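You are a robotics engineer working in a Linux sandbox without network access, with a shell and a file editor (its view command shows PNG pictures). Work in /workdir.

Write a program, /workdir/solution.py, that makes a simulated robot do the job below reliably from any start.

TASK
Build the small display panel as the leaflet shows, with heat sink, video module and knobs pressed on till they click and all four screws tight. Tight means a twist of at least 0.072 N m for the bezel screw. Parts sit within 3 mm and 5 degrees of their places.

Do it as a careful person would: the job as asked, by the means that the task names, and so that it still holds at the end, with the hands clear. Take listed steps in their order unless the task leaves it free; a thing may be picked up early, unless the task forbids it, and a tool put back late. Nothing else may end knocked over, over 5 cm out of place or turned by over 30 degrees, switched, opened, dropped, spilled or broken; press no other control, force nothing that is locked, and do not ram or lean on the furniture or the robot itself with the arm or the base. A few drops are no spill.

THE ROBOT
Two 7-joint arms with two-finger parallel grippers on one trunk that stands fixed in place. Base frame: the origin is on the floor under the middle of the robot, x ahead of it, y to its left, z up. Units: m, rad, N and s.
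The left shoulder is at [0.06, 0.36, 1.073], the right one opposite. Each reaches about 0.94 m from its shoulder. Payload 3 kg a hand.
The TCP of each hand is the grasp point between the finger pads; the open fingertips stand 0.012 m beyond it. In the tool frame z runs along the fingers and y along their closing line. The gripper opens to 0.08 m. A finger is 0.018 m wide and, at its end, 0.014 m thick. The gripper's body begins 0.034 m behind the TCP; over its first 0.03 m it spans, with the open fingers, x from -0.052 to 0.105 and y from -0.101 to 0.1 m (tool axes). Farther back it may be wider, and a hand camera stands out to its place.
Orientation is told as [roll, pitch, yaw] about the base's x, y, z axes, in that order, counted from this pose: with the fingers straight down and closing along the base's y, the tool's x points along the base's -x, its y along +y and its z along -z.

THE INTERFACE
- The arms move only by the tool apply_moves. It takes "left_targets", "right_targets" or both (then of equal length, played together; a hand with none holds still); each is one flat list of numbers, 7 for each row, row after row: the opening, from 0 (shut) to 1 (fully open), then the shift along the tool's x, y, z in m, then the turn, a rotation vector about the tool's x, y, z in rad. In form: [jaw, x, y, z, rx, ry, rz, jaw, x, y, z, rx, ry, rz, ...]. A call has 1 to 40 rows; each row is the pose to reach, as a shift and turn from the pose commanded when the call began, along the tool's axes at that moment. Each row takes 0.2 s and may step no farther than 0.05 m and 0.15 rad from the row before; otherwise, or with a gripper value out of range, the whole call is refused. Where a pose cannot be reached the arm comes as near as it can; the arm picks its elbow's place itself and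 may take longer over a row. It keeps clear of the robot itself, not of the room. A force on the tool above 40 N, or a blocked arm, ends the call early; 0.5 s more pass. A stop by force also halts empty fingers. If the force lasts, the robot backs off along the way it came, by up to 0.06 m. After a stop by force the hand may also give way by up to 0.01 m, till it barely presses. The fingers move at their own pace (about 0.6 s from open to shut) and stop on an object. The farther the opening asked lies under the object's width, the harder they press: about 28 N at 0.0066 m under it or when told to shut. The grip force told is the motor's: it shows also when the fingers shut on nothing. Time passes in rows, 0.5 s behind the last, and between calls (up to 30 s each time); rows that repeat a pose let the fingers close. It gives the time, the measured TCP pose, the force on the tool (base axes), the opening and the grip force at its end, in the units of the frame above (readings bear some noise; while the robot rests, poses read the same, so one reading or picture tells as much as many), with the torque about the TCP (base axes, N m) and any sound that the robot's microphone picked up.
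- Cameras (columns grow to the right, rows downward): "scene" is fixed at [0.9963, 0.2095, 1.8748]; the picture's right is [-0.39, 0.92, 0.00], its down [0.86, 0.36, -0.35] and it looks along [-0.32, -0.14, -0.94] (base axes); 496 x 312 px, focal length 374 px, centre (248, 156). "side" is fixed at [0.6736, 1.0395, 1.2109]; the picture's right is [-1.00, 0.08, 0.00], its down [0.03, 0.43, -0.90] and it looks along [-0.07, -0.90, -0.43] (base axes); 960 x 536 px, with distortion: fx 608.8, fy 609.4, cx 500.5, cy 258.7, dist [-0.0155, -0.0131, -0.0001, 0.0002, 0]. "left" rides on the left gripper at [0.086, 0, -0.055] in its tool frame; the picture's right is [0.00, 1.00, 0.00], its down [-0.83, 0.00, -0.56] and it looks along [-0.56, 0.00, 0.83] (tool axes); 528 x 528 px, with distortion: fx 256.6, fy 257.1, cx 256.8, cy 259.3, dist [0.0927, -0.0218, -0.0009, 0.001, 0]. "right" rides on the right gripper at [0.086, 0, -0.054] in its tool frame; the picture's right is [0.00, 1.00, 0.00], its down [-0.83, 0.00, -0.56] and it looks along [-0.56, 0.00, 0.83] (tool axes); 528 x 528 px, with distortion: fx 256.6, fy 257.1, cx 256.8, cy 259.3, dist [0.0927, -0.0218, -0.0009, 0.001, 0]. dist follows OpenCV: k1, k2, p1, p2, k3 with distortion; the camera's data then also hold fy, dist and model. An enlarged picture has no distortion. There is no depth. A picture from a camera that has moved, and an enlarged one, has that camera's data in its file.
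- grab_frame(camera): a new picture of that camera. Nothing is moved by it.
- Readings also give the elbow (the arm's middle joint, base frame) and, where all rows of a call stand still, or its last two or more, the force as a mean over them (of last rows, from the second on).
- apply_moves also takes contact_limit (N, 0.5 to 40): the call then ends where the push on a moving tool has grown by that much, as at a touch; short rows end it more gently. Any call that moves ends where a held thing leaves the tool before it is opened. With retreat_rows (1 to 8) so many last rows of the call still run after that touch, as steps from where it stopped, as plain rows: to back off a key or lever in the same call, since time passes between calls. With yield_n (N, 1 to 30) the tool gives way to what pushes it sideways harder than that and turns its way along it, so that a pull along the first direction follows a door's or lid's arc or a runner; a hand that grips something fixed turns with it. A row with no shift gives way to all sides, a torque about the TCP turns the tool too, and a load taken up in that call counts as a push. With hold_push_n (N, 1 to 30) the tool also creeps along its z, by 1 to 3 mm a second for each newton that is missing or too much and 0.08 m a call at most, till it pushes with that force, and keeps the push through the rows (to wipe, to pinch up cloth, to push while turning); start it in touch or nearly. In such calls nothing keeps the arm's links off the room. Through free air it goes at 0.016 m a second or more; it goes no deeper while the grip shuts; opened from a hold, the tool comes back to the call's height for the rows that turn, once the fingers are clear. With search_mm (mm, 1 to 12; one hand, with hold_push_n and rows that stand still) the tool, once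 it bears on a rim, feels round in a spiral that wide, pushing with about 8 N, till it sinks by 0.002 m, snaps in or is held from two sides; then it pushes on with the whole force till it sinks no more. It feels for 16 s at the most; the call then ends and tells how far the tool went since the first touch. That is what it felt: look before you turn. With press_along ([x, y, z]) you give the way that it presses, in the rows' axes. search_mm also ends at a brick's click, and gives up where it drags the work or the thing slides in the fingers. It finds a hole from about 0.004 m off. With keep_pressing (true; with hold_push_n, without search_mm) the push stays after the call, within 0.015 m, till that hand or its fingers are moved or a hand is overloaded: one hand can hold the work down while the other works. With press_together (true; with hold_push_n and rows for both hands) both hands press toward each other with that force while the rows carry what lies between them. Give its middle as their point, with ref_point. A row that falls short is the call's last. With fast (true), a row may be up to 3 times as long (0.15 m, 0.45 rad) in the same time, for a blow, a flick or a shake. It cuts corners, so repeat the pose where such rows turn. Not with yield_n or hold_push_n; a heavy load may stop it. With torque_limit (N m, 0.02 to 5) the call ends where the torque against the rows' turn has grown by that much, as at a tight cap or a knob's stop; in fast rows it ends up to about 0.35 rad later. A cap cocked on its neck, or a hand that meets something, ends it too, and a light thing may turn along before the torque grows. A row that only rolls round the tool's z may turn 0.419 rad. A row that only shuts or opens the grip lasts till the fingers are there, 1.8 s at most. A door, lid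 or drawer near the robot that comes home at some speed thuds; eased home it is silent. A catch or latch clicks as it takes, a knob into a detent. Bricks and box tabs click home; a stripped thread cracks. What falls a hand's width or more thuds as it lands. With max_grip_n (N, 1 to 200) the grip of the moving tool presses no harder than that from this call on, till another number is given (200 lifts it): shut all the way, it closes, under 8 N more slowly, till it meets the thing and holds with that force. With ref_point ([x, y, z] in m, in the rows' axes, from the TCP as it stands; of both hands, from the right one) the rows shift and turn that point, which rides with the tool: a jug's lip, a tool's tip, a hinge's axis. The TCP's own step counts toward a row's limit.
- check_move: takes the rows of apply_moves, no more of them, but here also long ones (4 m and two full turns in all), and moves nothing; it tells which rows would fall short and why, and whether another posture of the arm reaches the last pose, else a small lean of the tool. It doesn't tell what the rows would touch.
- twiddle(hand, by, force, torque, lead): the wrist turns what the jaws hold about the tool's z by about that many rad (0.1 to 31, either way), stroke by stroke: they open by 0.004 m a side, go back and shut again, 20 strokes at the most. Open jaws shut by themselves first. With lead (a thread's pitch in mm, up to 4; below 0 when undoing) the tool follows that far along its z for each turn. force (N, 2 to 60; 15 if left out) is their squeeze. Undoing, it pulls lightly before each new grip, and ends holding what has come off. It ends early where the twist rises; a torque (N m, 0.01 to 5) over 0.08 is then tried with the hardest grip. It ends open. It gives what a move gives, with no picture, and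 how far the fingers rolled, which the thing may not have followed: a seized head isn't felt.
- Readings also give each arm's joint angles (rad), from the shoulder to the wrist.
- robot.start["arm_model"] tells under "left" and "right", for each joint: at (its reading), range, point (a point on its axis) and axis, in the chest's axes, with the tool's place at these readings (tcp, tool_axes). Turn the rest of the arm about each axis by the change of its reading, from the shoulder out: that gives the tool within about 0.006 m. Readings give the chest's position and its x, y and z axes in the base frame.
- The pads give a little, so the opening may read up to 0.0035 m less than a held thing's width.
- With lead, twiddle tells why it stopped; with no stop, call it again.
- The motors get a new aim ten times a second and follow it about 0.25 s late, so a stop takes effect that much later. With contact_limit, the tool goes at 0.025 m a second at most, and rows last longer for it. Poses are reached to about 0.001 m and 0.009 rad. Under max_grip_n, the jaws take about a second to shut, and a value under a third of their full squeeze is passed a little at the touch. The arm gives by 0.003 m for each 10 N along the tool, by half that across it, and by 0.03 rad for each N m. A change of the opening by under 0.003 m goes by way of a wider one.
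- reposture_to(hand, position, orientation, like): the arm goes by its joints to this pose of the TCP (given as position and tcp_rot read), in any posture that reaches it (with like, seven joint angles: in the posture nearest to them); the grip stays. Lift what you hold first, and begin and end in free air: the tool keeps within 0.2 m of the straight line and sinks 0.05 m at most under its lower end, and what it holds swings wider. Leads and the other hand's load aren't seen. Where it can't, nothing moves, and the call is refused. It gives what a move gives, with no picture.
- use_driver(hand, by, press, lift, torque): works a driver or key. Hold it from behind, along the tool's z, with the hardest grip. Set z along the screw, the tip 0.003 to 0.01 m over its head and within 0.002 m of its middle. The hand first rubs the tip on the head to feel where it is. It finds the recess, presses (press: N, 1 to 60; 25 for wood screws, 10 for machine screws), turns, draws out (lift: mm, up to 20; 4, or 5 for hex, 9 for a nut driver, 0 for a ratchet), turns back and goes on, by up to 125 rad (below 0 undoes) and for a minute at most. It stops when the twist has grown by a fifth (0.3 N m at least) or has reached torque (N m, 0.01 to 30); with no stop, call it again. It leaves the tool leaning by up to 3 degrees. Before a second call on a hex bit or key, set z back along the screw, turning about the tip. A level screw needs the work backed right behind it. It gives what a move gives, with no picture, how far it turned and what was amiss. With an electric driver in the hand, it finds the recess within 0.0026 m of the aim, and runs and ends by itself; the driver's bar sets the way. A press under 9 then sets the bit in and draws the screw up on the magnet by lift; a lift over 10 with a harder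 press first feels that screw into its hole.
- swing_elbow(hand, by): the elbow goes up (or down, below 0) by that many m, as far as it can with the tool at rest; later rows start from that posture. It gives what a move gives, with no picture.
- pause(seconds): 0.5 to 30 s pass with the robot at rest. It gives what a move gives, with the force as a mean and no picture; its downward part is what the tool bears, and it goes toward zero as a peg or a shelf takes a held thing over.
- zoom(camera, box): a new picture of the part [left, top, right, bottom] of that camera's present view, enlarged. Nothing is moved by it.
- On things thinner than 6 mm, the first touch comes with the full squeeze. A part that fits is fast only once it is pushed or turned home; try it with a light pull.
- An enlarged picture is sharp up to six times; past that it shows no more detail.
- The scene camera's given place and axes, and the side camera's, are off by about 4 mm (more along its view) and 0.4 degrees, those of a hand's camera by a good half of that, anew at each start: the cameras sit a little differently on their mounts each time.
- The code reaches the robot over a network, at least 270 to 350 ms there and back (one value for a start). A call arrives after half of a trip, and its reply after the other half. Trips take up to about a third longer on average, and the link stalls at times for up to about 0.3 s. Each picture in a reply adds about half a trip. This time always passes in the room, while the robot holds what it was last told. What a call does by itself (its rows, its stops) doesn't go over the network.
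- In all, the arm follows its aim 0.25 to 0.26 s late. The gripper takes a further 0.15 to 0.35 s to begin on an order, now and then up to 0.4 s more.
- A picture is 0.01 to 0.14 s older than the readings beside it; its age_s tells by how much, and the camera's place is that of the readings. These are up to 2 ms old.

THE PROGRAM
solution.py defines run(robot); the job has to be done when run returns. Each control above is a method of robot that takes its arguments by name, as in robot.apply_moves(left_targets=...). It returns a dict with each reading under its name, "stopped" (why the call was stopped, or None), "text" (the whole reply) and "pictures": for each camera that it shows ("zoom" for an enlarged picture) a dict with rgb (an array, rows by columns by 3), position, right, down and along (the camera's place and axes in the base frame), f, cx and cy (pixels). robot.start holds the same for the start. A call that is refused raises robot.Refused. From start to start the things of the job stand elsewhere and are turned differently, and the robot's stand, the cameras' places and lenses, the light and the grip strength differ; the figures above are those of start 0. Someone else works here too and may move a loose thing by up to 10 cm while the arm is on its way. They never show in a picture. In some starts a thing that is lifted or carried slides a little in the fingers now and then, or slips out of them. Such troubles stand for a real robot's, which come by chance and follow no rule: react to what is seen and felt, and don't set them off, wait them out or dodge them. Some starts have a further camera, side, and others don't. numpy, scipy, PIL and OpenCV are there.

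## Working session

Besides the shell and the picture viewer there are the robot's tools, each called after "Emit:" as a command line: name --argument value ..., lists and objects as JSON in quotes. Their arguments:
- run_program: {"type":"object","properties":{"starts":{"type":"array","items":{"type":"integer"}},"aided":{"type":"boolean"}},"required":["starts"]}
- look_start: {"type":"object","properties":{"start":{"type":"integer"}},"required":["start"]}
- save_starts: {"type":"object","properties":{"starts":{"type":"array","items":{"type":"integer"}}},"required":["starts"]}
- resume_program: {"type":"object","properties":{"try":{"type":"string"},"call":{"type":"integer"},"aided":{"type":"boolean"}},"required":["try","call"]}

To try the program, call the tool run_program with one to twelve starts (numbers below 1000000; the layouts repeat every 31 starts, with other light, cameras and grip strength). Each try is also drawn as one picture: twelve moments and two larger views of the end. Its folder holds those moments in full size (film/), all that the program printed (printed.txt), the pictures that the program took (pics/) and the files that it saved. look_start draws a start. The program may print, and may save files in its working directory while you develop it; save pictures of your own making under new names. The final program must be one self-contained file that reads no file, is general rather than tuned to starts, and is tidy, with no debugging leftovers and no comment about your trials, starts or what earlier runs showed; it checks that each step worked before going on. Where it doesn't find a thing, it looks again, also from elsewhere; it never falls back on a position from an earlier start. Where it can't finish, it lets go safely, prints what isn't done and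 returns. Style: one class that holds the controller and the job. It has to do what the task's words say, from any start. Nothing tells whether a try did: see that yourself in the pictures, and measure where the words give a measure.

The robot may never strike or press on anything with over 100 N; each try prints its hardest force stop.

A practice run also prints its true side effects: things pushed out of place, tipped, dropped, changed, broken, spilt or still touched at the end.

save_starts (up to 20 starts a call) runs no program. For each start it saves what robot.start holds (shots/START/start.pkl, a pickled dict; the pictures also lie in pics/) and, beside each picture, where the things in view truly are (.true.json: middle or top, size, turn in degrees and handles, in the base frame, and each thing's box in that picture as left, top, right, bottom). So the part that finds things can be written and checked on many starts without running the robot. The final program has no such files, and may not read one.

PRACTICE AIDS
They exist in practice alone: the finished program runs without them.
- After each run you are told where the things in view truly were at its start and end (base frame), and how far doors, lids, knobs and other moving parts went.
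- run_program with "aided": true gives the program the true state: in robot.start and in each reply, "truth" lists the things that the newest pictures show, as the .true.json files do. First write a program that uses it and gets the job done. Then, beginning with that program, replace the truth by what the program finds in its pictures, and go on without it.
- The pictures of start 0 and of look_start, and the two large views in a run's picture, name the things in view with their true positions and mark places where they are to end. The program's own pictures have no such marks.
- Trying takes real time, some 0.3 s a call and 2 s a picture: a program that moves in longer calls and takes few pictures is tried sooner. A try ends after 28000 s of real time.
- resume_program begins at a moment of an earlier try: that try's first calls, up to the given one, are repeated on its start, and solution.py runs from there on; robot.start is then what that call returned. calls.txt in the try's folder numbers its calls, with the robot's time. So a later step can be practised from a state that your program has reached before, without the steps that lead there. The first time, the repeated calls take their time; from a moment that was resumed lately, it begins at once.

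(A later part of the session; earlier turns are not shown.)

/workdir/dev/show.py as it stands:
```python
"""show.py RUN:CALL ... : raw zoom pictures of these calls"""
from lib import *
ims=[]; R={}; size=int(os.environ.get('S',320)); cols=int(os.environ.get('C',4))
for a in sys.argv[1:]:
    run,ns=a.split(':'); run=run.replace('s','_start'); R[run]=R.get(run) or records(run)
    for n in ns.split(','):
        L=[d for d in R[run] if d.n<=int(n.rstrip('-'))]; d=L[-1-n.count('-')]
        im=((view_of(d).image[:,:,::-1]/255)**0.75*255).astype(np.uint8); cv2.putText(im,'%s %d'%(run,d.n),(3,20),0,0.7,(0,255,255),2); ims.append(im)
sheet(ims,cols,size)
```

Emit:
run_program --starts '[31,32,34,36,38,44,45,46,47,48,49,50]' --aided true

```text
start 31: the program ran to its end; ended at 1433 s after 758 calls; force stops 0; side effects: none; picture: runs/036_start31/film.png
truly, at the start (base frame, m): main board middle [0.611, 0.381, 0.758], turned -98.0 degrees; round speaker middle [0.551, -0.069, 0.747], turned -165.0 degrees; display module middle [0.69, 0.37, 0.758], turned -98.0 degrees; panel bezel middle [0.83, 0.459, 0.762], turned -84.0 degrees; heat sink middle [0.561, -0.269, 0.752], turned -49.0 degrees; video module middle [0.631, -0.03, 0.747], turned -123.0 degrees; bezel screw middle [0.701, -0.425, 0.748], turned -65.0 degrees; bezel screw middle [0.557, 0.06, 0.748], turned 27.0 degrees; bezel screw middle [0.73, -0.394, 0.748], turned -153.0 degrees; bezel screw middle [0.554, -0.379, 0.748], turned 143.0 degrees; control knob middle [0.693, -0.285, 0.76], turned 97.0 degrees; control knob middle [0.628, -0.463, 0.749], turned -59.0 degrees; electric cross screwdriver middle [0.863, -0.252, 0.899], turned -71.0 degrees; small parts board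 middle [0.656, -0.224, 0.745], turned -83.0 degrees; way bar (green end pushed in: it drives in; red: o middle [0.859, -0.254, 0.848], slid to 0.005 (shut -0.005, open 0.005); cross screwdriver middle [0.782, -0.24, 0.755], turned -90.0 degrees
truly, at the end (base frame, m): main board middle [0.746, 0.112, 0.768], turned -90.0 degrees; round speaker middle [0.746, 0.039, 0.765], turned -157.0 degrees; display module middle [0.746, 0.09, 0.789], turned -90.0 degrees; panel bezel middle [0.746, 0.089, 0.797], turned -90.0 degrees; heat sink middle [0.746, 0.13, 0.774], turned -90.0 degrees; video module middle [0.745, 0.089, 0.772], turned -90.0 degrees; bezel screw middle [0.703, 0.199, 0.797], turned -132.0 degrees; bezel screw middle [0.787, 0.199, 0.797], turned -31.0 degrees; bezel screw middle [0.787, -0.019, 0.797], turned 101.0 degrees; bezel screw middle [0.703, -0.019, 0.797], turned 103.0 degrees; control knob middle [0.745, -0.008, 0.811], turned 118.0 degrees; control knob middle [0.745, 0.188, 0.811], turned 53.0 degrees; display rest middle [0.65, 0.376, 0.746], turned -98.0 degrees; bezel rest middle [0.83, 0.459, 0.749], turned -84.0 degrees; electric cross screwdriver middle [0.863, -0.253, 0.899], turned -70.0 degrees; way bar (green end pushed in: it drives in; red: o middle [0.859, -0.254, 0.848], slid to 0.005 (shut -0.005, open 0.005)
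truly, parts that move: way bar (green end pushed in: it drives in; red: o slides from -5 (shut) to 5 (open) mm: 5 at the start, 5 to 5 on the way, 5 at the end; electric cross screwdriver shaft turns from 0 (shut) to 360 (open) degrees: 0 at the start, -9171.5 to 0 on the way, -9171.5 at the end
485 Setback: the bit is not to be seen over the screw
637 Setback: the knob is not where it was
758 The panel is built.
758 END pictures 190 real 2117 cpu 235

start 32: the program ran to its end; ended at 1226 s after 640 calls; force stops 0; side effects: none; picture: runs/036_start32/film.png
truly, at the start (base frame, m): main board middle [0.597, 0.409, 0.758], turned -89.0 degrees; round speaker middle [0.674, -0.082, 0.747], turned -19.0 degrees; display module middle [0.677, 0.41, 0.758], turned -89.0 degrees; panel bezel middle [0.818, 0.398, 0.762], turned -100.0 degrees; heat sink middle [0.607, 0.062, 0.746], turned 113.0 degrees; video module middle [0.639, -0.442, 0.747], turned 77.0 degrees; bezel screw middle [0.541, -0.187, 0.748], turned 76.0 degrees; bezel screw middle [0.65, 0.045, 0.748], turned -165.0 degrees; bezel screw middle [0.549, -0.007, 0.748], turned 162.0 degrees; bezel screw middle [0.678, -0.379, 0.748], turned -24.0 degrees; control knob middle [0.604, -0.222, 0.76], turned -43.0 degrees; control knob middle [0.614, -0.043, 0.749], turned 24.0 degrees; small parts board middle [0.655, -0.24, 0.745], turned -90.0 degrees; electric cross screwdriver middle [0.92, -0.207, 0.899], turned -82.0 degrees; display rest middle [0.637, 0.409, 0.746], turned -89.0 degrees; cross screwdriver middle [0.807, -0.257, 0.755], turned -98.0 degrees
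truly, at the end (base frame, m): main board middle [0.745, 0.112, 0.768], turned -90.0 degrees; round speaker middle [0.746, 0.039, 0.765], turned 4.0 degrees; display module middle [0.746, 0.09, 0.789], turned -90.0 degrees; panel bezel middle [0.745, 0.09, 0.797], turned -90.0 degrees; heat sink middle [0.745, 0.13, 0.774], turned -180.0 degrees; video module middle [0.745, 0.089, 0.772], turned 90.0 degrees; bezel screw middle [0.704, -0.019, 0.797], turned 2.0 degrees; bezel screw middle [0.787, 0.199, 0.797], turned 52.0 degrees; bezel screw middle [0.788, -0.019, 0.797], turned 90.0 degrees; bezel screw middle [0.703, 0.199, 0.797], turned -46.0 degrees; control knob middle [0.746, -0.008, 0.811], turned -32.0 degrees; control knob middle [0.745, 0.188, 0.811], turned 80.0 degrees; display rest middle [0.637, 0.409, 0.746], turned -89.0 degrees; bezel rest middle [0.818, 0.398, 0.749], turned -100.0 degrees; small parts board middle [0.655, -0.24, 0.745], turned -90.0 degrees
truly, parts that move: way bar (green end pushed in: it drives in; red: o slides from -5 (shut) to 5 (open) mm: 5 at the start, 5 to 5 on the way, 5 at the end; electric cross screwdriver shaft turns from 0 (shut) to 360 (open) degrees: 0 at the start, -8360.8 to 0 on the way, -8360.8 at the end
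157 Setback: the video has moved
161 Setback: the video is not where it was
300 Setback: the fingers met something at the screw
403 Setback: the screw is held badly
640 The panel is built.
640 END pictures 166 real 1812 cpu 153

start 34: the program ran to its end; ended at 1275 s after 679 calls; force stops 0; side effects: none; picture: runs/036_start34/film.png
truly, at the start (base frame, m): main board middle [0.613, 0.341, 0.758], turned -90.0 degrees; round speaker middle [0.595, -0.355, 0.758], turned 18.0 degrees; display module middle [0.693, 0.341, 0.758], turned -90.0 degrees; panel bezel middle [0.82, 0.359, 0.762], turned -84.0 degrees; heat sink middle [0.571, 0.026, 0.746], turned -56.0 degrees; video module middle [0.552, -0.17, 0.747], turned -40.0 degrees; bezel screw middle [0.616, 0.017, 0.748], turned 72.0 degrees; bezel screw middle [0.567, -0.024, 0.748], turned 70.0 degrees; bezel screw middle [0.748, -0.463, 0.748], turned -149.0 degrees; bezel screw middle [0.775, -0.477, 0.748], turned 172.0 degrees; control knob middle [0.661, -0.314, 0.76], turned -80.0 degrees; control knob middle [0.666, -0.129, 0.749], turned 167.0 degrees; display rest middle [0.653, 0.341, 0.746], turned -90.0 degrees; bezel rest middle [0.82, 0.359, 0.749], turned -84.0 degrees; small parts board middle [0.655, -0.29, 0.745], turned -90.0 degrees; electric cross screwdriver middle [0.901, -0.297, 0.899], turned -74.0 degrees
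truly, at the end (base frame, m): main board middle [0.746, 0.061, 0.768], turned -90.0 degrees; round speaker middle [0.746, -0.011, 0.765], turned 47.0 degrees; display module middle [0.746, 0.039, 0.789], turned -90.0 degrees; panel bezel middle [0.745, 0.039, 0.797], turned -90.0 degrees; heat sink middle [0.746, 0.079, 0.774], turned -1.0 degrees; video module middle [0.746, 0.038, 0.772], turned -90.0 degrees; bezel screw middle [0.787, -0.07, 0.797], turned 18.0 degrees; bezel screw middle [0.788, 0.148, 0.797], turned 15.0 degrees; bezel screw middle [0.703, -0.069, 0.797], turned -165.0 degrees; bezel screw middle [0.704, 0.149, 0.797], turned 133.0 degrees; control knob middle [0.746, 0.138, 0.811], turned -23.0 degrees; control knob middle [0.745, -0.058, 0.811], turned 179.0 degrees; display rest middle [0.653, 0.341, 0.746], turned -90.0 degrees; small parts board middle [0.655, -0.29, 0.745], turned -90.0 degrees; bezel rest middle [0.82, 0.359, 0.749], turned -84.0 degrees; electric cross screwdriver middle [0.907, -0.296, 0.899], turned -67.0 degrees
truly, parts that move: way bar (green end pushed in: it drives in; red: o slides from -5 (shut) to 5 (open) mm: 5 at the start, 5 to 5 on the way, 5 at the end; electric cross screwdriver shaft turns from 0 (shut) to 360 (open) degrees: 0 at the start, -7996.8 to 0 on the way, -7996.8 at the end
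126 Setback: the sink slipped out of the fingers
634 Setback: the knob is held badly
679 The panel is built.
679 END pictures 170 real 2000 cpu 160

start 36: the program ran to its end; ended at 1297 s after 654 calls; force stops 0; side effects: none; picture: runs/036_start36/film.png
truly, at the start (base frame, m): main board middle [0.608, 0.364, 0.758], turned -86.0 degrees; round speaker middle [0.607, -0.407, 0.755], turned 150.0 degrees; display module middle [0.687, 0.371, 0.758], turned -86.0 degrees; panel bezel middle [0.869, 0.407, 0.762], turned -78.0 degrees; heat sink middle [0.566, -0.059, 0.746], turned -129.0 degrees; video module middle [0.631, -0.172, 0.748], turned 91.0 degrees; bezel screw middle [0.566, 0.081, 0.748], turned -99.0 degrees; bezel screw middle [0.736, -0.149, 0.743], turned 98.0 degrees; bezel screw middle [0.559, -0.227, 0.748], turned 64.0 degrees; bezel screw middle [0.653, -0.063, 0.748], turned 145.0 degrees; control knob middle [0.659, -0.272, 0.76], turned 165.0 degrees; control knob middle [0.57, -0.481, 0.749], turned 155.0 degrees; electric cross screwdriver middle [0.893, -0.276, 0.899], turned -104.0 degrees; panel housing middle [0.745, 0.04, 0.784], turned -90.0 degrees; small parts board middle [0.655, -0.29, 0.745], turned -90.0 degrees; way bar (green end pushed in: it drives in; red: o middle [0.888, -0.275, 0.848], slid to 0.005 (shut -0.005, open 0.005)
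truly, at the end (base frame, m): main board middle [0.746, 0.061, 0.768], turned -90.0 degrees; round speaker middle [0.746, -0.012, 0.765], turned 144.0 degrees; display module middle [0.746, 0.039, 0.789], turned -90.0 degrees; panel bezel middle [0.746, 0.039, 0.797], turned -90.0 degrees; heat sink middle [0.746, 0.079, 0.774], turned -90.0 degrees; video module middle [0.746, 0.038, 0.772], turned 90.0 degrees; bezel screw middle [0.787, -0.069, 0.797], turned 139.0 degrees; bezel screw middle [0.703, 0.149, 0.797], turned 1.0 degrees; bezel screw middle [0.703, -0.069, 0.797], turned 76.0 degrees; bezel screw middle [0.787, 0.149, 0.797], turned -90.0 degrees; control knob middle [0.745, -0.058, 0.811], turned -172.0 degrees; control knob middle [0.745, 0.138, 0.811], turned -135.0 degrees; display rest middle [0.647, 0.367, 0.746], turned -86.0 degrees; small parts board middle [0.655, -0.29, 0.745], turned -90.0 degrees; electric cross screwdriver middle [0.892, -0.275, 0.899], turned -105.0 degrees; bezel rest middle [0.869, 0.407, 0.749], turned -78.0 degrees
truly, parts that move: way bar (green end pushed in: it drives in; red: o slides from -5 (shut) to 5 (open) mm: 5 at the start, 5 to 5 on the way, 5 at the end; electric cross screwdriver shaft turns from 0 (shut) to 360 (open) degrees: 0 at the start, -9332.6 to 0 on the way, -9332.6 at the end
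609 Setback: the knob is held badly
654 Setback: the left hand did not arrive
654 The panel is built.
654 END pictures 165 real 1972 cpu 258

start 38: the program ran to its end; ended at 1623 s after 760 calls; force stops 0; side effects: none; picture: runs/036_start38/film.png
truly, at the start (base frame, m): main board middle [0.643, 0.404, 0.758], turned -85.0 degrees; round speaker middle [0.678, -0.107, 0.747], turned 62.0 degrees; display module middle [0.722, 0.411, 0.758], turned -85.0 degrees; panel bezel middle [0.861, 0.404, 0.762], turned -82.0 degrees; heat sink middle [0.607, 0.077, 0.746], turned -106.0 degrees; video module middle [0.753, -0.24, 0.753], turned -90.0 degrees; bezel screw middle [0.686, 0.085, 0.748], turned -11.0 degrees; bezel screw middle [0.603, -0.313, 0.748], turned -4.0 degrees; bezel screw middle [0.759, -0.379, 0.748], turned 22.0 degrees; bezel screw middle [0.709, -0.399, 0.748], turned -117.0 degrees; control knob middle [0.655, 0.022, 0.749], turned -177.0 degrees; control knob middle [0.85, -0.099, 0.749], turned 177.0 degrees; display rest middle [0.682, 0.407, 0.746], turned -85.0 degrees; small parts board middle [0.705, -0.24, 0.745], turned -90.0 degrees; panel housing middle [0.795, 0.09, 0.784], turned -90.0 degrees
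truly, at the end (base frame, m): main board middle [0.796, 0.113, 0.768], turned -90.0 degrees; round speaker middle [0.795, 0.04, 0.765], turned 79.0 degrees; display module middle [0.795, 0.091, 0.789], turned -90.0 degrees; panel bezel middle [0.795, 0.091, 0.797], turned -90.0 degrees; heat sink middle [0.796, 0.131, 0.774], turned -90.0 degrees; video module middle [0.796, 0.09, 0.772], turned -90.0 degrees; bezel screw middle [0.754, 0.2, 0.797], turned 57.0 degrees; bezel screw middle [0.753, -0.018, 0.797], turned 57.0 degrees; bezel screw middle [0.838, 0.2, 0.797], turned -110.0 degrees; bezel screw middle [0.837, -0.018, 0.797], turned -154.0 degrees; control knob middle [0.795, 0.189, 0.811], turned 161.0 degrees; control knob middle [0.795, -0.007, 0.811], turned 6.0 degrees; display rest middle [0.682, 0.407, 0.746], turned -85.0 degrees; bezel rest middle [0.861, 0.404, 0.749], turned -82.0 degrees; small parts board middle [0.705, -0.24, 0.745], turned -90.0 degrees
truly, parts that move: way bar (green end pushed in: it drives in; red: o slides from -5 (shut) to 5 (open) mm: 5 at the start, 5 to 5 on the way, 5 at the end; electric cross screwdriver shaft turns from 0 (shut) to 360 (open) degrees: 0 at the start, -7862.8 to 0 on the way, -7862.8 at the end
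292 Setback: the screw has moved
296 Setback: the screw is not where it was
760 The panel is built.
760 END pictures 191 real 2461 cpu 350

start 44: the program ran to its end; ended at 1090 s after 591 calls; force stops 0; side effects: none; picture: runs/036_start44/film.png
truly, at the start (base frame, m): main board middle [0.537, 0.307, 0.758], turned -92.0 degrees; round speaker middle [0.582, -0.341, 0.758], turned -104.0 degrees; display module middle [0.617, 0.304, 0.758], turned -92.0 degrees; panel bezel middle [0.756, 0.357, 0.762], turned -84.0 degrees; heat sink middle [0.526, -0.006, 0.746], turned -160.0 degrees; video module middle [0.539, -0.514, 0.747], turned 94.0 degrees; bezel screw middle [0.661, -0.477, 0.748], turned 152.0 degrees; bezel screw middle [0.55, -0.082, 0.748], turned 61.0 degrees; bezel screw middle [0.523, -0.167, 0.748], turned -94.0 degrees; bezel screw middle [0.725, -0.492, 0.748], turned -26.0 degrees; control knob middle [0.854, 0.029, 0.749], turned 119.0 degrees; control knob middle [0.564, -0.155, 0.749], turned 89.0 degrees; small parts board middle [0.59, -0.329, 0.745], turned -88.0 degrees; electric cross screwdriver middle [0.832, -0.177, 0.899], turned -90.0 degrees; cross screwdriver middle [0.719, -0.338, 0.755], turned -83.0 degrees; way bar (green end pushed in: it drives in; red: o middle [0.827, -0.177, 0.848], slid to 0.005 (shut -0.005, open 0.005)
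truly, at the end (base frame, m): main board middle [0.695, 0.011, 0.768], turned -90.0 degrees; round speaker middle [0.695, -0.062, 0.765], turned -86.0 degrees; display module middle [0.695, -0.011, 0.789], turned -90.0 degrees; panel bezel middle [0.695, -0.011, 0.797], turned -90.0 degrees; heat sink middle [0.695, 0.029, 0.774], turned -180.0 degrees; video module middle [0.695, -0.012, 0.772], turned 90.0 degrees; bezel screw middle [0.653, -0.119, 0.797], turned 102.0 degrees; bezel screw middle [0.737, -0.12, 0.797], turned -36.0 degrees; bezel screw middle [0.738, 0.098, 0.797], turned 148.0 degrees; bezel screw middle [0.654, 0.099, 0.797], turned -62.0 degrees; control knob middle [0.696, 0.088, 0.811], turned -115.0 degrees; control knob middle [0.695, -0.108, 0.811], turned 75.0 degrees; small parts board middle [0.59, -0.329, 0.745], turned -88.0 degrees; display rest middle [0.577, 0.306, 0.746], turned -92.0 degrees; cross screwdriver middle [0.719, -0.338, 0.755], turned -83.0 degrees; bezel rest middle [0.756, 0.357, 0.749], turned -84.0 degrees
truly, parts that move: way bar (green end pushed in: it drives in; red: o slides from -5 (shut) to 5 (open) mm: 5 at the start, 5 to 5 on the way, 5 at the end; electric cross screwdriver shaft turns from 0 (shut) to 360 (open) degrees: 0 at the start, -7986 to 0 on the way, -7986 at the end
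591 The panel is built.
591 END pictures 149 real 1702 cpu 141

start 45: the program ran to its end; ended at 1270 s after 664 calls; force stops 0; side effects: none; picture: runs/036_start45/film.png
truly, at the start (base frame, m): main board middle [0.597, 0.345, 0.758], turned -95.0 degrees; round speaker middle [0.684, -0.259, 0.758], turned 117.0 degrees; display module middle [0.677, 0.339, 0.758], turned -95.0 degrees; panel bezel middle [0.861, 0.36, 0.762], turned -114.0 degrees; heat sink middle [0.719, -0.551, 0.746], turned -25.0 degrees; video module middle [0.546, -0.402, 0.747], turned 157.0 degrees; bezel screw middle [0.625, -0.105, 0.748], turned -147.0 degrees; bezel screw middle [0.585, -0.135, 0.748], turned -178.0 degrees; bezel screw middle [0.569, -0.192, 0.748], turned 111.0 degrees; bezel screw middle [0.619, -0.53, 0.748], turned 11.0 degrees; control knob middle [0.601, 0.012, 0.749], turned -107.0 degrees; control knob middle [0.726, -0.426, 0.76], turned -147.0 degrees; display rest middle [0.637, 0.342, 0.746], turned -95.0 degrees; electric cross screwdriver middle [0.869, -0.271, 0.899], turned -104.0 degrees; small parts board middle [0.655, -0.34, 0.745], turned -90.0 degrees; way bar (green end pushed in: it drives in; red: o middle [0.864, -0.27, 0.848], slid to 0.005 (shut -0.005, open 0.005)
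truly, at the end (base frame, m): main board middle [0.745, 0.012, 0.768], turned -90.0 degrees; round speaker middle [0.746, -0.061, 0.765], turned 130.0 degrees; display module middle [0.745, -0.011, 0.789], turned -90.0 degrees; panel bezel middle [0.745, -0.011, 0.797], turned -90.0 degrees; heat sink middle [0.745, 0.03, 0.774], turned 0.0 degrees; video module middle [0.745, -0.011, 0.772], turned -90.0 degrees; bezel screw middle [0.787, -0.119, 0.797], turned 179.0 degrees; bezel screw middle [0.788, 0.099, 0.797], turned 132.0 degrees; bezel screw middle [0.703, -0.119, 0.797], turned 38.0 degrees; control knob middle [0.746, 0.088, 0.811], turned -145.0 degrees; control knob middle [0.745, -0.108, 0.811], turned 159.0 degrees; display rest middle [0.637, 0.342, 0.746], turned -95.0 degrees; small parts board middle [0.655, -0.34, 0.745], turned -90.0 degrees; electric cross screwdriver middle [0.868, -0.274, 0.899], turned -104.0 degrees; cross screwdriver middle [0.786, -0.328, 0.755], turned -91.0 degrees; way bar (green end pushed in: it drives in; red: o middle [0.864, -0.271, 0.848], slid to 0.005 (shut -0.005, open 0.005)
truly, parts that move: way bar (green end pushed in: it drives in; red: o slides from -5 (shut) to 5 (open) mm: 5 at the start, 5 to 5 on the way, 5 at the end; electric cross screwdriver shaft turns from 0 (shut) to 360 (open) degrees: 0 at the start, -8256 to 0 on the way, -8256 at the end
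115 Setback: the left hand did not arrive
124 Setback: the sink has moved
128 Setback: the sink is not where it was
589 Setback: the knob slipped out of the fingers
664 The panel is built.
664 END pictures 171 real 2004 cpu 208

start 46: the program ran to its end; ended at 1147 s after 624 calls; force stops 0; side effects: none; picture: runs/036_start46/film.png
truly, at the start (base frame, m): main board middle [0.539, 0.406, 0.758], turned -91.0 degrees; round speaker middle [0.59, -0.348, 0.758], turned -27.0 degrees; display module middle [0.619, 0.405, 0.758], turned -91.0 degrees; panel bezel middle [0.793, 0.426, 0.762], turned -86.0 degrees; heat sink middle [0.709, -0.415, 0.746], turned 84.0 degrees; video module middle [0.526, -0.41, 0.747], turned 134.0 degrees; bezel screw middle [0.578, -0.042, 0.748], turned -127.0 degrees; bezel screw middle [0.819, 0.006, 0.748], turned -176.0 degrees; bezel screw middle [0.637, -0.081, 0.748], turned -44.0 degrees; bezel screw middle [0.503, -0.234, 0.748], turned 65.0 degrees; control knob middle [0.557, 0.09, 0.749], turned -151.0 degrees; control knob middle [0.555, 0.006, 0.749], turned 139.0 degrees; electric cross screwdriver middle [0.872, -0.21, 0.899], turned -118.0 degrees; way bar (green end pushed in: it drives in; red: o middle [0.868, -0.208, 0.848], slid to 0.005 (shut -0.005, open 0.005); cross screwdriver middle [0.752, -0.27, 0.755], turned -102.0 degrees; small parts board middle [0.605, -0.24, 0.745], turned -90.0 degrees
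truly, at the end (base frame, m): main board middle [0.696, 0.111, 0.768], turned -90.0 degrees; round speaker middle [0.696, 0.038, 0.765], turned 4.0 degrees; display module middle [0.695, 0.09, 0.789], turned -90.0 degrees; panel bezel middle [0.696, 0.089, 0.797], turned -90.0 degrees; heat sink middle [0.696, 0.129, 0.774], turned 180.0 degrees; video module middle [0.695, 0.088, 0.772], turned -89.0 degrees; bezel screw middle [0.738, 0.198, 0.797], turned -160.0 degrees; bezel screw middle [0.654, 0.199, 0.797], turned -132.0 degrees; bezel screw middle [0.737, -0.02, 0.797], turned -138.0 degrees; bezel screw middle [0.653, -0.019, 0.797], turned 37.0 degrees; control knob middle [0.695, -0.008, 0.811], turned 162.0 degrees; control knob middle [0.696, 0.188, 0.811], turned 112.0 degrees; display rest middle [0.579, 0.405, 0.746], turned -91.0 degrees; bezel rest middle [0.793, 0.426, 0.749], turned -86.0 degrees; small parts board middle [0.605, -0.24, 0.745], turned -90.0 degrees; cross screwdriver middle [0.752, -0.27, 0.755], turned -102.0 degrees
truly, parts that move: way bar (green end pushed in: it drives in; red: o slides from -5 (shut) to 5 (open) mm: 5 at the start, 5 to 5 on the way, 5 at the end; electric cross screwdriver shaft turns from 0 (shut) to 360 (open) degrees: 0 at the start, -7930.2 to 0 on the way, -7930.2 at the end
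624 The panel is built.
624 END pictures 157 real 1778 cpu 166

start 47: the program ran to its end; ended at 1855 s after 689 calls; force stops 0; side effects: none; picture: runs/036_start47/film.png
truly, at the start (base frame, m): main board middle [0.627, 0.288, 0.758], turned -91.0 degrees; round speaker middle [0.627, -0.488, 0.747], turned -152.0 degrees; display module middle [0.707, 0.286, 0.758], turned -91.0 degrees; panel bezel middle [0.825, 0.36, 0.762], turned -89.0 degrees; heat sink middle [0.549, -0.395, 0.746], turned 117.0 degrees; video module middle [0.568, -0.087, 0.747], turned 171.0 degrees; bezel screw middle [0.597, -0.043, 0.748], turned -154.0 degrees; bezel screw middle [0.551, -0.145, 0.748], turned -153.0 degrees; bezel screw middle [0.758, -0.537, 0.748], turned 158.0 degrees; bezel screw middle [0.647, -0.063, 0.748], turned -59.0 degrees; control knob middle [0.867, 0.068, 0.749], turned 147.0 degrees; control knob middle [0.638, -0.43, 0.76], turned -69.0 degrees; display rest middle [0.667, 0.287, 0.746], turned -91.0 degrees; small parts board middle [0.655, -0.34, 0.745], turned -90.0 degrees; panel housing middle [0.745, -0.01, 0.784], turned -90.0 degrees; cross screwdriver middle [0.773, -0.388, 0.755], turned -86.0 degrees
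truly, at the end (base frame, m): main board middle [0.745, 0.012, 0.768], turned -90.0 degrees; round speaker middle [0.744, -0.062, 0.765], turned -113.0 degrees; display module middle [0.745, -0.01, 0.789], turned -90.0 degrees; panel bezel middle [0.745, -0.011, 0.797], turned -90.0 degrees; heat sink middle [0.745, 0.03, 0.774], turned 180.0 degrees; video module middle [0.745, -0.011, 0.772], turned -90.0 degrees; bezel screw middle [0.787, 0.099, 0.797], turned 116.0 degrees; bezel screw middle [0.702, -0.119, 0.797], turned 133.0 degrees; bezel screw middle [0.703, 0.099, 0.797], turned 125.0 degrees; bezel screw middle [0.786, -0.119, 0.797], turned -89.0 degrees; control knob middle [0.876, 0.017, 0.749], turned 146.0 degrees; control knob middle [0.638, -0.43, 0.76], turned -69.0 degrees; small parts board middle [0.655, -0.34, 0.745], turned -90.0 degrees; cross screwdriver middle [0.773, -0.388, 0.755], turned -86.0 degrees; electric cross screwdriver middle [0.914, -0.328, 0.899], turned -111.0 degrees; display rest middle [0.667, 0.287, 0.746], turned -91.0 degrees
truly, parts that move: way bar (green end pushed in: it drives in; red: o slides from -5 (shut) to 5 (open) mm: 5 at the start, 5 to 5 on the way, 5 at the end; electric cross screwdriver shaft turns from 0 (shut) to 360 (open) degrees: 0 at the start, -8374.3 to 0 on the way, -8374.3 at the end
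116 Setback: the knob has moved
120 Setback: the knob is not where it was
137 Setback: no hand can grip the knob
141 Setback: no hand can grip the knob
145 Setback: no hand can grip the knob
149 Setback: no hand can grip the knob
153 Setback: no hand can grip the knob
157 Setback: no hand can grip the knob
161 Setback: no hand can grip the knob
165 Setback: no hand can grip the knob
169 Setback: no hand can grip the knob
173 Setback: no hand can grip the knob
173 GAVE UP 
572 Setback: the bit is not to be seen over the screw
643 Setback: no hand can grip the knob
647 Setback: no hand can grip the knob
651 Setback: no hand can grip the knob
655 Setback: no hand can grip the knob
659 Setback: no hand can grip the knob
663 Setback: no hand can grip the knob
667 Setback: no hand can grip the knob
671 Setback: no hand can grip the knob
675 Setback: no hand can grip the knob
679 Setback: no hand can grip the knob
683 Setback: no hand can grip the knob
687 Setback: no hand can grip the knob
687 GAVE UP ('knob',)
689 Not done: fit knob 1, fit knob 2
689 END pictures 201 real 3202 cpu 976

start 48: the program ran to its end; ended at 1484 s after 625 calls; force stops 0; side effects: none; picture: runs/036_start48/film.png
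truly, at the start (base frame, m): main board middle [0.542, 0.455, 0.758], turned -95.0 degrees; round speaker middle [0.682, -0.391, 0.747], turned 107.0 degrees; display module middle [0.622, 0.448, 0.758], turned -95.0 degrees; panel bezel middle [0.781, 0.379, 0.762], turned -86.0 degrees; heat sink middle [0.541, -0.002, 0.746], turned 64.0 degrees; video module middle [0.655, -0.107, 0.747], turned 170.0 degrees; bezel screw middle [0.501, -0.258, 0.748], turned 150.0 degrees; bezel screw middle [0.599, -0.004, 0.748], turned 101.0 degrees; bezel screw middle [0.561, -0.443, 0.748], turned -49.0 degrees; bezel screw middle [0.591, -0.398, 0.748], turned 11.0 degrees; control knob middle [0.563, -0.083, 0.749], turned 92.0 degrees; control knob middle [0.489, -0.388, 0.749], turned -38.0 degrees; electric cross screwdriver middle [0.834, -0.234, 0.899], turned -103.0 degrees; display rest middle [0.582, 0.452, 0.746], turned -95.0 degrees; way bar (green end pushed in: it drives in; red: o middle [0.829, -0.233, 0.848], slid to 0.005 (shut -0.005, open 0.005); panel housing middle [0.695, 0.09, 0.784], turned -90.0 degrees
truly, at the end (base frame, m): main board middle [0.695, 0.113, 0.768], turned -90.0 degrees; round speaker middle [0.695, 0.04, 0.765], turned 21.0 degrees; display module middle [0.695, 0.09, 0.789], turned -90.0 degrees; panel bezel middle [0.695, 0.091, 0.797], turned -90.0 degrees; heat sink middle [0.695, 0.131, 0.774], turned 90.0 degrees; video module middle [0.695, 0.09, 0.772], turned 90.0 degrees; bezel screw middle [0.737, 0.2, 0.801], turned -97.0 degrees; bezel screw middle [0.738, -0.018, 0.801], turned 169.0 degrees; bezel screw middle [0.654, -0.018, 0.801], turned 4.0 degrees; bezel screw middle [0.628, -0.2, 0.754], turned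 98.0 degrees; control knob middle [0.563, -0.083, 0.749], turned 92.0 degrees; control knob middle [0.489, -0.388, 0.749], turned -38.0 degrees; display rest middle [0.582, 0.452, 0.746], turned -95.0 degrees; bezel rest middle [0.781, 0.379, 0.749], turned -86.0 degrees; electric cross screwdriver middle [0.834, -0.234, 0.899], turned -103.0 degrees; small parts board middle [0.605, -0.24, 0.745], turned -90.0 degrees
truly, parts that move: way bar (green end pushed in: it drives in; red: o slides from -5 (shut) to 5 (open) mm: 5 at the start, 5 to 5 on the way, 5 at the end; electric cross screwdriver shaft turns from 0 (shut) to 360 (open) degrees: 0 at the start, 0 to 0 on the way, 0 at the end
221 Setback: the speaker slipped out of the fingers
470 Setback: the screw slipped out of the fingers
579 Setback: no hand can grip the screw
583 Setback: no hand can grip the screw
587 Setback: no hand can grip the screw
591 Setback: no hand can grip the screw
595 Setback: no hand can grip the screw
599 Setback: no hand can grip the screw
603 Setback: no hand can grip the screw
607 Setback: no hand can grip the screw
611 Setback: no hand can grip the screw
615 Setback: no hand can grip the screw
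619 Setback: no hand can grip the screw
623 Setback: no hand can grip the screw
623 GAVE UP ('screw',)
625 Not done: fit screw 4, tighten screw 1, tighten screw 2, tighten screw 3, tighten screw 4, put the driver back, fit knob 1, fit knob 2
625 END pictures 189 real 2640 cpu 988

start 49: the program ran to its end; ended at 1203 s after 648 calls; force stops 0; side effects: none; picture: runs/036_start49/film.png
truly, at the start (base frame, m): main board middle [0.565, 0.249, 0.758], turned -80.0 degrees; round speaker middle [0.55, -0.147, 0.747], turned -175.0 degrees; display module middle [0.644, 0.263, 0.758], turned -80.0 degrees; panel bezel middle [0.789, 0.252, 0.762], turned -86.0 degrees; heat sink middle [0.847, -0.052, 0.746], turned 114.0 degrees; video module middle [0.83, -0.246, 0.747], turned 51.0 degrees; bezel screw middle [0.493, -0.115, 0.748], turned 155.0 degrees; bezel screw middle [0.521, -0.259, 0.748], turned 79.0 degrees; bezel screw middle [0.718, -0.249, 0.748], turned -90.0 degrees; bezel screw middle [0.64, -0.264, 0.748], turned -102.0 degrees; control knob middle [0.656, -0.382, 0.76], turned 178.0 degrees; control knob middle [0.541, -0.446, 0.76], turned 116.0 degrees; display rest middle [0.604, 0.256, 0.746], turned -80.0 degrees; small parts board middle [0.615, -0.408, 0.745], turned -90.0 degrees; bezel rest middle [0.789, 0.252, 0.749], turned -86.0 degrees; panel housing middle [0.695, -0.06, 0.784], turned -90.0 degrees
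truly, at the end (base frame, m): main board middle [0.696, -0.037, 0.768], turned -90.0 degrees; round speaker middle [0.696, -0.11, 0.765], turned -153.0 degrees; display module middle [0.696, -0.06, 0.789], turned -90.0 degrees; panel bezel middle [0.695, -0.059, 0.797], turned -90.0 degrees; heat sink middle [0.696, -0.019, 0.774], turned 0.0 degrees; video module middle [0.695, -0.06, 0.772], turned 90.0 degrees; bezel screw middle [0.653, -0.168, 0.797], turned 27.0 degrees; bezel screw middle [0.654, 0.05, 0.797], turned 24.0 degrees; bezel screw middle [0.737, -0.168, 0.797], turned 153.0 degrees; bezel screw middle [0.738, 0.05, 0.797], turned -165.0 degrees; control knob middle [0.695, -0.157, 0.811], turned -165.0 degrees; control knob middle [0.696, 0.039, 0.811], turned 162.0 degrees; electric cross screwdriver middle [0.843, -0.392, 0.899], turned -75.0 degrees; small parts board middle [0.615, -0.408, 0.745], turned -90.0 degrees; way bar (green end pushed in: it drives in; red: o middle [0.839, -0.393, 0.848], slid to 0.005 (shut -0.005, open 0.005); cross screwdriver middle [0.753, -0.401, 0.755], turned -93.0 degrees
truly, parts that move: way bar (green end pushed in: it drives in; red: o slides from -5 (shut) to 5 (open) mm: 5 at the start, 5 to 5 on the way, 5 at the end; electric cross screwdriver shaft turns from 0 (shut) to 360 (open) degrees: 0 at the start, -7940.6 to 0 on the way, -7940.6 at the end
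238 Setback: the display slipped out of the fingers
648 Setback: the left hand did not arrive
648 The panel is built.
648 END pictures 162 real 1822 cpu 157

start 50: the program ran to its end; ended at 1180 s after 643 calls; force stops 0; side effects: none; picture: runs/036_start50/film.png
truly, at the start (base frame, m): main board middle [0.562, 0.508, 0.758], turned -85.0 degrees; round speaker middle [0.675, -0.176, 0.758], turned -157.0 degrees; display module middle [0.641, 0.516, 0.758], turned -85.0 degrees; panel bezel middle [0.825, 0.499, 0.762], turned -84.0 degrees; heat sink middle [0.524, 0.152, 0.746], turned 161.0 degrees; video module middle [0.546, -0.002, 0.747], turned -130.0 degrees; bezel screw middle [0.789, 0.063, 0.748], turned -127.0 degrees; bezel screw middle [0.703, -0.37, 0.748], turned 68.0 degrees; bezel screw middle [0.788, -0.317, 0.748], turned -118.0 degrees; bezel screw middle [0.495, -0.171, 0.748], turned 25.0 degrees; control knob middle [0.541, -0.344, 0.749], turned 62.0 degrees; control knob middle [0.516, -0.114, 0.756], turned 178.0 degrees; display rest middle [0.602, 0.512, 0.746], turned -85.0 degrees; panel housing middle [0.695, 0.14, 0.784], turned -90.0 degrees; small parts board middle [0.605, -0.19, 0.745], turned -90.0 degrees
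truly, at the end (base frame, m): main board middle [0.695, 0.162, 0.768], turned -90.0 degrees; round speaker middle [0.695, 0.089, 0.765], turned -138.0 degrees; display module middle [0.695, 0.14, 0.789], turned -90.0 degrees; panel bezel middle [0.695, 0.14, 0.797], turned -91.0 degrees; heat sink middle [0.695, 0.18, 0.774], turned 180.0 degrees; video module middle [0.695, 0.139, 0.772], turned -90.0 degrees; bezel screw middle [0.738, 0.249, 0.797], turned 91.0 degrees; bezel screw middle [0.654, 0.249, 0.797], turned -3.0 degrees; bezel screw middle [0.736, 0.031, 0.797], turned -52.0 degrees; control knob middle [0.694, 0.042, 0.811], turned 84.0 degrees; control knob middle [0.696, 0.238, 0.811], turned -83.0 degrees; display rest middle [0.602, 0.512, 0.746], turned -85.0 degrees; bezel rest middle [0.825, 0.499, 0.749], turned -84.0 degrees
truly, parts that move: way bar (green end pushed in: it drives in; red: o slides from -5 (shut) to 5 (open) mm: 5 at the start, 5 to 5 on the way, 5 at the end; electric cross screwdriver shaft turns from 0 (shut) to 360 (open) degrees: 0 at the start, -8158.4 to 0 on the way, -8158.4 at the end
92 Setback: the left hand did not arrive
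517 Setback: the bit does not land in the screw
599 Setback: the left hand did not arrive
643 The panel is built.
643 END pictures 162 real 2011 cpu 251
```

```bash
cd /workdir; dev/lg 036_start47 100 137 150; dev/lg 036_start48 455 579 150 | grep -v 'plan None'; for x in "36 640 654" "45 108 115" "49 640 648" "50 85 92" "50 592 599"; do set -- $x; echo "== $x"; dev/lg 036_start$1 $2 $3 190 | tail -4; done
```

```text
 100  175 identify screw q0.80 e4.4 (646.5 -64.1 740.0 y-2.9 t1.1) 
 101  175 identify screw q0.93 e5.8 (597.3 -44.7 741.5 y4.2 t0.6) 
 104  180 identify knob q0.90 e4.2 (866.0 66.9 739.3 y-0.6 t0.9) 
 104  180 survey (['screwdriver'], 'saved 104') cpu 34
 104  180 plan screw right w9 cost 4.1 grip 0 pick [-0.3  1.6  7.1] 
 104  180 plan screw right w9 cost 3.3 grip 0 pick [-1.4  0.9 -0.6] 
 104  180 plan screw right w9 cost 6.5 grip 5 pick [ -0.9  -4.1 -74.8] 
 104  180 plan screw right w9 cost 3.7 grip 0 pick [ -0.2  -0.5 -41.3] 
 104  180 plan None 
 104  180 plan knob right w30 cost 7.1 grip 7 pick [-0.3 -0.1 75.8] 
 104  180 plan None 
 104  180 plan None 
 110  218 look knob right ok q0.93 e5.9 rel (-77.6 121.6 -16.0 y88.1 t0.9) T-err [-0.5 -0.5 -1.9] tilt 0 foot 740 
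 110  218 plan None 
 110  218 plan knob left w30 cost 15.4 grip 27 pick [-22.2 -15.8  27.7] 
 116  255 !! set_aside the knob has moved
 116  255 !! free_cramped the knob has moved
 116  255 plan screw right w9 cost 4.1 grip 0 pick [-0.3  1.6  7.1] 
 116  255 plan screw right w9 cost 3.3 grip 0 pick [-1.4  0.9 -0.6] 
 116  255 plan screw right w9 cost 6.5 grip 5 pick [ -0.9  -4.1 -74.8] 
 116  255 plan screw right w9 cost 3.7 grip 0 pick [ -0.2  -0.5 -41.3] 
 116  255 plan None 
 116  255 plan knob right w30 cost 7.1 grip 7 pick [-0.3 -0.1 75.8] 
 116  255 plan None 
 116  255 plan None 
 120  289 look knob left NO q0.39 e0.0 rel (-77.6 121.6 -16.0 y88.1 t0.9) T-err [-9.5 50.5 -1.9] tilt 0 foot 740 
 120  289 !! free_cramped the knob is not where it was
 133  308 look knob left ok q0.90 e5.8 rel (-26.3 131.7 -16.7 y94.0 t1.0) T-err [ 0.5 -0.7 -2.6] tilt 0 foot 740 
 133  308 hunt knob -> knob (876.6 16.3 737.4 y3.9 t1.0) 
 133  308 plan screw right w9 cost 4.1 grip 0 pick [-0.3  1.6  7.1] 
 133  308 plan screw right w9 cost 3.3 grip 0 pick [-1.4  0.9 -0.6] 
 133  308 plan screw right w9 cost 6.5 grip 5 pick [ -0.9  -4.1 -74.8] 
 133  308 plan screw right w9 cost 3.7 grip 0 pick [ -0.2  -0.5 -41.3] 
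 133  308 plan None 
 133  308 plan knob right w30 cost 7.1 grip 7 pick [-0.3 -0.1 75.8] 
 133  308 plan None 
 133  308 plan None 
 137  343 look knob left ok q0.90 e5.8 rel (-26.3 131.3 -16.5 y93.7 t0.5) T-err [ 0.2 -0.7 -2.5] tilt 0 foot 740 
 137  343 plan None 
 137  343 plan None 
 137  343 !! set_aside no hand can grip the knob
 137  343 !! free_cramped no hand can grip the knob
 137  343 plan screw right w9 cost 4.1 grip 0 pick [-0.3  1.6  7.1] 
 137  343 plan screw right w9 cost 3.3 grip 0 pick [-1.4  0.9 -0.6] 
 137  343 plan screw right w9 cost 6.5 grip 5 pick [ -0.9  -4.1 -74.8] 
 137  343 plan screw right w9 cost 3.7 grip 0 pick [ -0.2  -0.5 -41.3] 
 137  343 plan None 
 137  343 plan knob right w30 cost 7.1 grip 7 pick [-0.3 -0.1 75.8] 
 137  343 plan None 
 137  343 plan None 
 462  840 look screw right ok q0.76 e5.1 rel (487.3 -105.1 -13.6 y96.7 t1.1) T-err [-0.2  0.5  0.2] tilt 0 foot 740 
 462  840 plan screw right w9 cost 3.6 grip 0 pick [-0.9  0.5 -4.1] 
 466  847    .mv right 4 z 762.8 F [0.1 0.1 0.4] w 15.9   
 467  852 close_on w 7.5 hover q0.84 e4.8 off [-0.04 1.10 0.95|-0.0 0.1 0.1] 
 470  857 !! install the screw slipped out of the fingers
 472  857    .mv right z 789.9 F [0.4 0.5 1.1] w 0.0  r1 the held thing left the tool 
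 545 1015 look screw right ok q0.92 e2.8 rel (256.0 -144.8 0.6 y81.9 t148.4) T-err [-77.2  37.6  -6.2] tilt 78 foot 747 
 545 1015 hunt screw -> screw (550.3 -166.5 754.5 y-7.9 t148.4) cpu 114
 551 1024 look screw right ok q0.75 e5.2 rel (531.7 -135.4 -13.5 y98.1 t1.3) T-err [-0.3  0.9  0.4] tilt 0 foot 740 
 551 1024 plan screw right w9 cost 3.5 grip 0 pick [-0.9  1.   2.6] 
 555 1031    .mv right 4 z 761.7 F [ 0.4 -0.1  0.5] w 15.8   
 556 1037 close_on w 7.9 hover q0.81 e4.5 off [-0.45 0.12 -0.22|-0.1 0.1 -0.1] 
 561 1045 has_slid screw False q0.92 e5.5 [0.31 0.18 0.21|-0.8 -0.8 5.1] T-err [-0.3  0.6  0.3] tilt 1 foot 814 at [-0.  0. 15.] 
 562 1045 gauge bezel right q0.72 e2.8 (695.0 90.9 754.0 y-89.8 t0.0) 
 564 1047    .mv right 3 z 814.8 F [0.3 0.  0. ] w 7.9  r9 touch 
 566 1053 install ('screw', '', 'saved 566') cpu 119
 572 1060 look screw right ok q0.80 e5.6 rel (109.1 -41.8 38.8 y83.5 t1.7) T-err [-0.3 -0.2 -0.3] tilt 0 foot 793 
 573 1060 gauge bezel right q0.89 e7.0 (695.6 92.4 754.0 y-89.8 t0.0) 
 573 1060 install ('screw', '=========', 'saved 573') 
 579 1070 look screw right ok q0.84 e2.2 rel (258.0 -147.0 -0.1 y69.9 t148.6) T-err [-76.7  37.7  -6.8] tilt 78 foot 747 
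 579 1070 !! set_aside no hand can grip the screw
 579 1070 !! install no hand can grip the screw
== 36 640 654
 650 1286    .mv left 3 z 833.2 F [0.1 0.3 0.1] w 0.0  r6 touch 
 651 1288    .mv left 7.0 z 833.0 F [-0.2  0.   7.7] w 0.0   
 652 1292 press_home True 
 652 1292 install ('knob', '=========', 'saved 652') 
== 45 108 115
 112  202 look board left ok q0.92 e9.0 rel (-20.8 -1.5 9.1 y0.2 t0.4) T-err [-0.1 -0.5  0.2] tilt 0 foot 763 
 113  202 gauge housing left q0.87 e5.3 (744.6 -10.4 754.1 y-89.8 t0.0) 
 113  202 install ('board', '=========', 'saved 113') 
 115  208 !! install the left hand did not arrive
== 49 640 648
 644 1192    .mv left 3 z 833.7 F [-0.5 -0.5  0.9] w 0.0  r8 touch 
 645 1194    .mv left 7.0 z 833.6 F [-3.6  1.5  7.8] w 0.0   
 646 1198 press_home True 
 646 1198 install ('knob', '=========', 'saved 646') 
== 50 85 92
  85  140 identify video q0.99 e5.6 (546.3 -1.9 739.8 y50.5 t0.1) 
  88  144 identify screw q0.90 e5.5 (788.4 61.7 741.7 y7.3 t1.0) 
  92  153 !! identify the left hand did not arrive
  92  153 !! survey the left hand did not arrive
== 50 592 599
 596 1091    .mv left 7.0 z 832.7 F [-2.4  1.2  7.1] w 0.1   
 597 1095 press_home True 
 597 1095 install ('knob', '=========', 'saved 597') 
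 599 1099 !! install the left hand did not arrive
```

```bash
cd /workdir; for x in "31 478 485" "47 565 572" "32 395 403" "34 625 634" "36 600 609" "50 502 517"; do set -- $x; echo "== $x"; dev/lg 036_start$1 $2 $3 160 | tail -6; done
```

```text
== 31 478 485
 479  885 has_slid driver True q0.94 e4.2 [0.59 -0.49 -1.45|0.1 0.5 -0.0] T-err [  1.    0.6 -45.2] tilt 2 foot 906 at [ 34. -19. -24.] 
 485  895 !! tighten the bit is not to be seen over the screw
== 47 565 572
 565 1427 has_slid driver False q0.91 e4.1 [0.50 -0.72 -0.29|0.4 0.3 0.1] T-err [ -0.3   0.7 -43.6] tilt 1 foot 901 at [ 33. -25. -27.] 
 572 1439 !! tighten the bit is not to be seen over the screw
== 32 395 403
 397  757    .mv right 4 z 759.5 F [ 0.1 -0.7  0.2] w 15.8   
 398  763 close_on w 7.9 hover q0.83 e4.9 off [1.09 -0.19 -1.29|0.1 -0.2 -0.1] 
 403  773 has_slid screw True q0.84 e4.9 [2.77 0.24 -3.82|2.0 -4.1 8.4] T-err [-1.8 -2.1  0.1] tilt 1 foot 819 at [ 14. -14. -41.] 
 403  773 !! install the screw is held badly
== 34 625 634
 628 1177    .mv right 4 z 771.7 F [ 0.2  0.  -0.2] w 36.9   
 629 1182 close_on w 28.6 hover q0.70 e2.5 off [-0.24 -0.86 0.66|-0.1 -0.2 -0.1] 
 634 1192 has_slid knob True q0.89 e4.0 [0.94 0.07 -1.72|-3.9 -1.7 -12.1] T-err [-0.7 -0.9 -0.9] tilt 1 foot 830 at [ 11. -11. -36.] 
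 634 1192 !! install the knob is held badly
== 36 600 609
 603 1200    .mv right 4 z 758.6 F [-0.3 -0.3  0. ] w 37.0   
 604 1205 close_on w 28.2 hover q0.69 e2.4 off [-0.18 0.74 -1.07|0.1 0.0 0.1] 
 609 1216 has_slid knob True q0.92 e4.1 [1.31 -0.02 -1.57|-3.2 -1.4 -7.4] T-err [-0.8 -0.9 -1.5] tilt 1 foot 831 at [ 11. -11. -36.] 
 609 1216 !! install the knob is held badly
== 50 502 517
 509  935    .mv right 2.5 z 1010.0 F [ 0.2  1.2 -3.6] w 42.0  r8 touch 
 511  938    .mv right 2.5 z 1013.1 F [-0.3  0.  -3.9] w 41.9  r6 touch 
 513  942    .mv right 2.5 z 1011.5 F [ 0.  -0.3 -3.5] w 41.9  r7 touch 
 515  945    .mv right 2.5 z 1010.0 F [-0.9 -0.2 -0.7] w 41.9   
 517  950    .mv right 2.5 z 1013.0 F [-1.2 -0.7 -3.1] w 41.8  r6 touch 
 517  952 !! tighten the bit does not land in the screw
```

```bash
cd /workdir; for x in "36 654" "45 115" "49 648" "50 92" "50 599"; do set -- $x; grep -E "^ *$2[ .:]" runs/036_start$1/calls.txt | cut -c1-300; done; ls runs/036_start50 | grep -v -E 'jpg|state'; cd dev; python3 rehunt.py 036s48 470 545 screw | cut -c1-140 | head -12; cp ../pics/m.png ../pics/a.png;  S=315 C=4 python3 show.py 036s48:545,579 036s31:485-,485 036s47:572-,572,137 036s50:507; python3 -c "
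import cv2,numpy as np
cv2.imwrite('/workdir/pics/m.png',np.vstack([cv2.imread('/workdir/pics/%s.png'%n) for n in 'am']))"
```

```text
654 1296.6 s apply_moves
115 208.9 s apply_moves
648 1203.0 s apply_moves
92 153.8 s apply_moves
599 1099.6 s apply_moves
calls.txt
film
film.png
log.txt
pics
printed.txt
solution.py
views.pkl
474 [ 614. -257.  748.] q0.59 e0.8 at [ 646. -239.  750.] t92 [(([ 628., -200.,  754.]), 78, ([14., 57.]), True)]
475 [ 614. -327.  748.] q0.73 e0.8 at [ 576. -357.  748.] t89 [(([ 628., -200.,  754.]), 78, ([ 14., 127.]), False)]
476 [ 614. -187.  748.] q0.93 e1.9 at [ 630. -195.  748.] t91 [(([ 628., -200.,  754.]), 78, ([ 14., -13.]), True)]
477 [ 544. -257.  748.] q0.43 e-0.3 at [ 527. -296.  764.] t90 [(([ 628., -200.,  754.]), 78, ([84., 57.]), False)]
478 [ 684. -257.  748.] q0.58 e0.9 at [ 728. -245.  761.] t92 [(([ 628., -200.,  754.]), 78, ([-56.,  57.]), False)]
481 [ 544. -327.  748.] q0.65 e0.9 at [ 549. -316.  750.] t180 [(([ 628., -200.,  754.]), 78, ([ 84., 127.]), False)]
484 [ 684. -187.  748.] q0.44 e-0.3 at [ 723. -226.  765.] t91 [(([ 628., -200.,  754.]), 78, ([-56., -13.]), True)]
487 [ 614. -397.  748.] q0.70 e1.6 at [ 579. -357.  762.] t79 [(([ 628., -200.,  754.]), 78, ([ 14., 197.]), False)]
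490 [ 684. -327.  748.] q0.58 e0.9 at [ 727. -322.  763.] t86 [(([ 628., -200.,  754.]), 78, ([-56., 127.]), False)]
493 [ 544. -187.  748.] q0.41 e-0.4 at [ 522. -229.  748.] t90 [(([ 628., -200.,  754.]), 78, ([ 84., -13.]), False)]
496 [ 614. -117.  748.] q0.45 e-0.3 at [657. -95. 763.] t78 [(([ 628., -200.,  754.]), 78, ([ 14., -83.]), False)]
499 [ 544. -397.  748.] q0.60 e1.1 at [ 571. -357.  761.] t87 [(([ 628., -200.,  754.]), 78, ([ 84., 197.]), False)]
```

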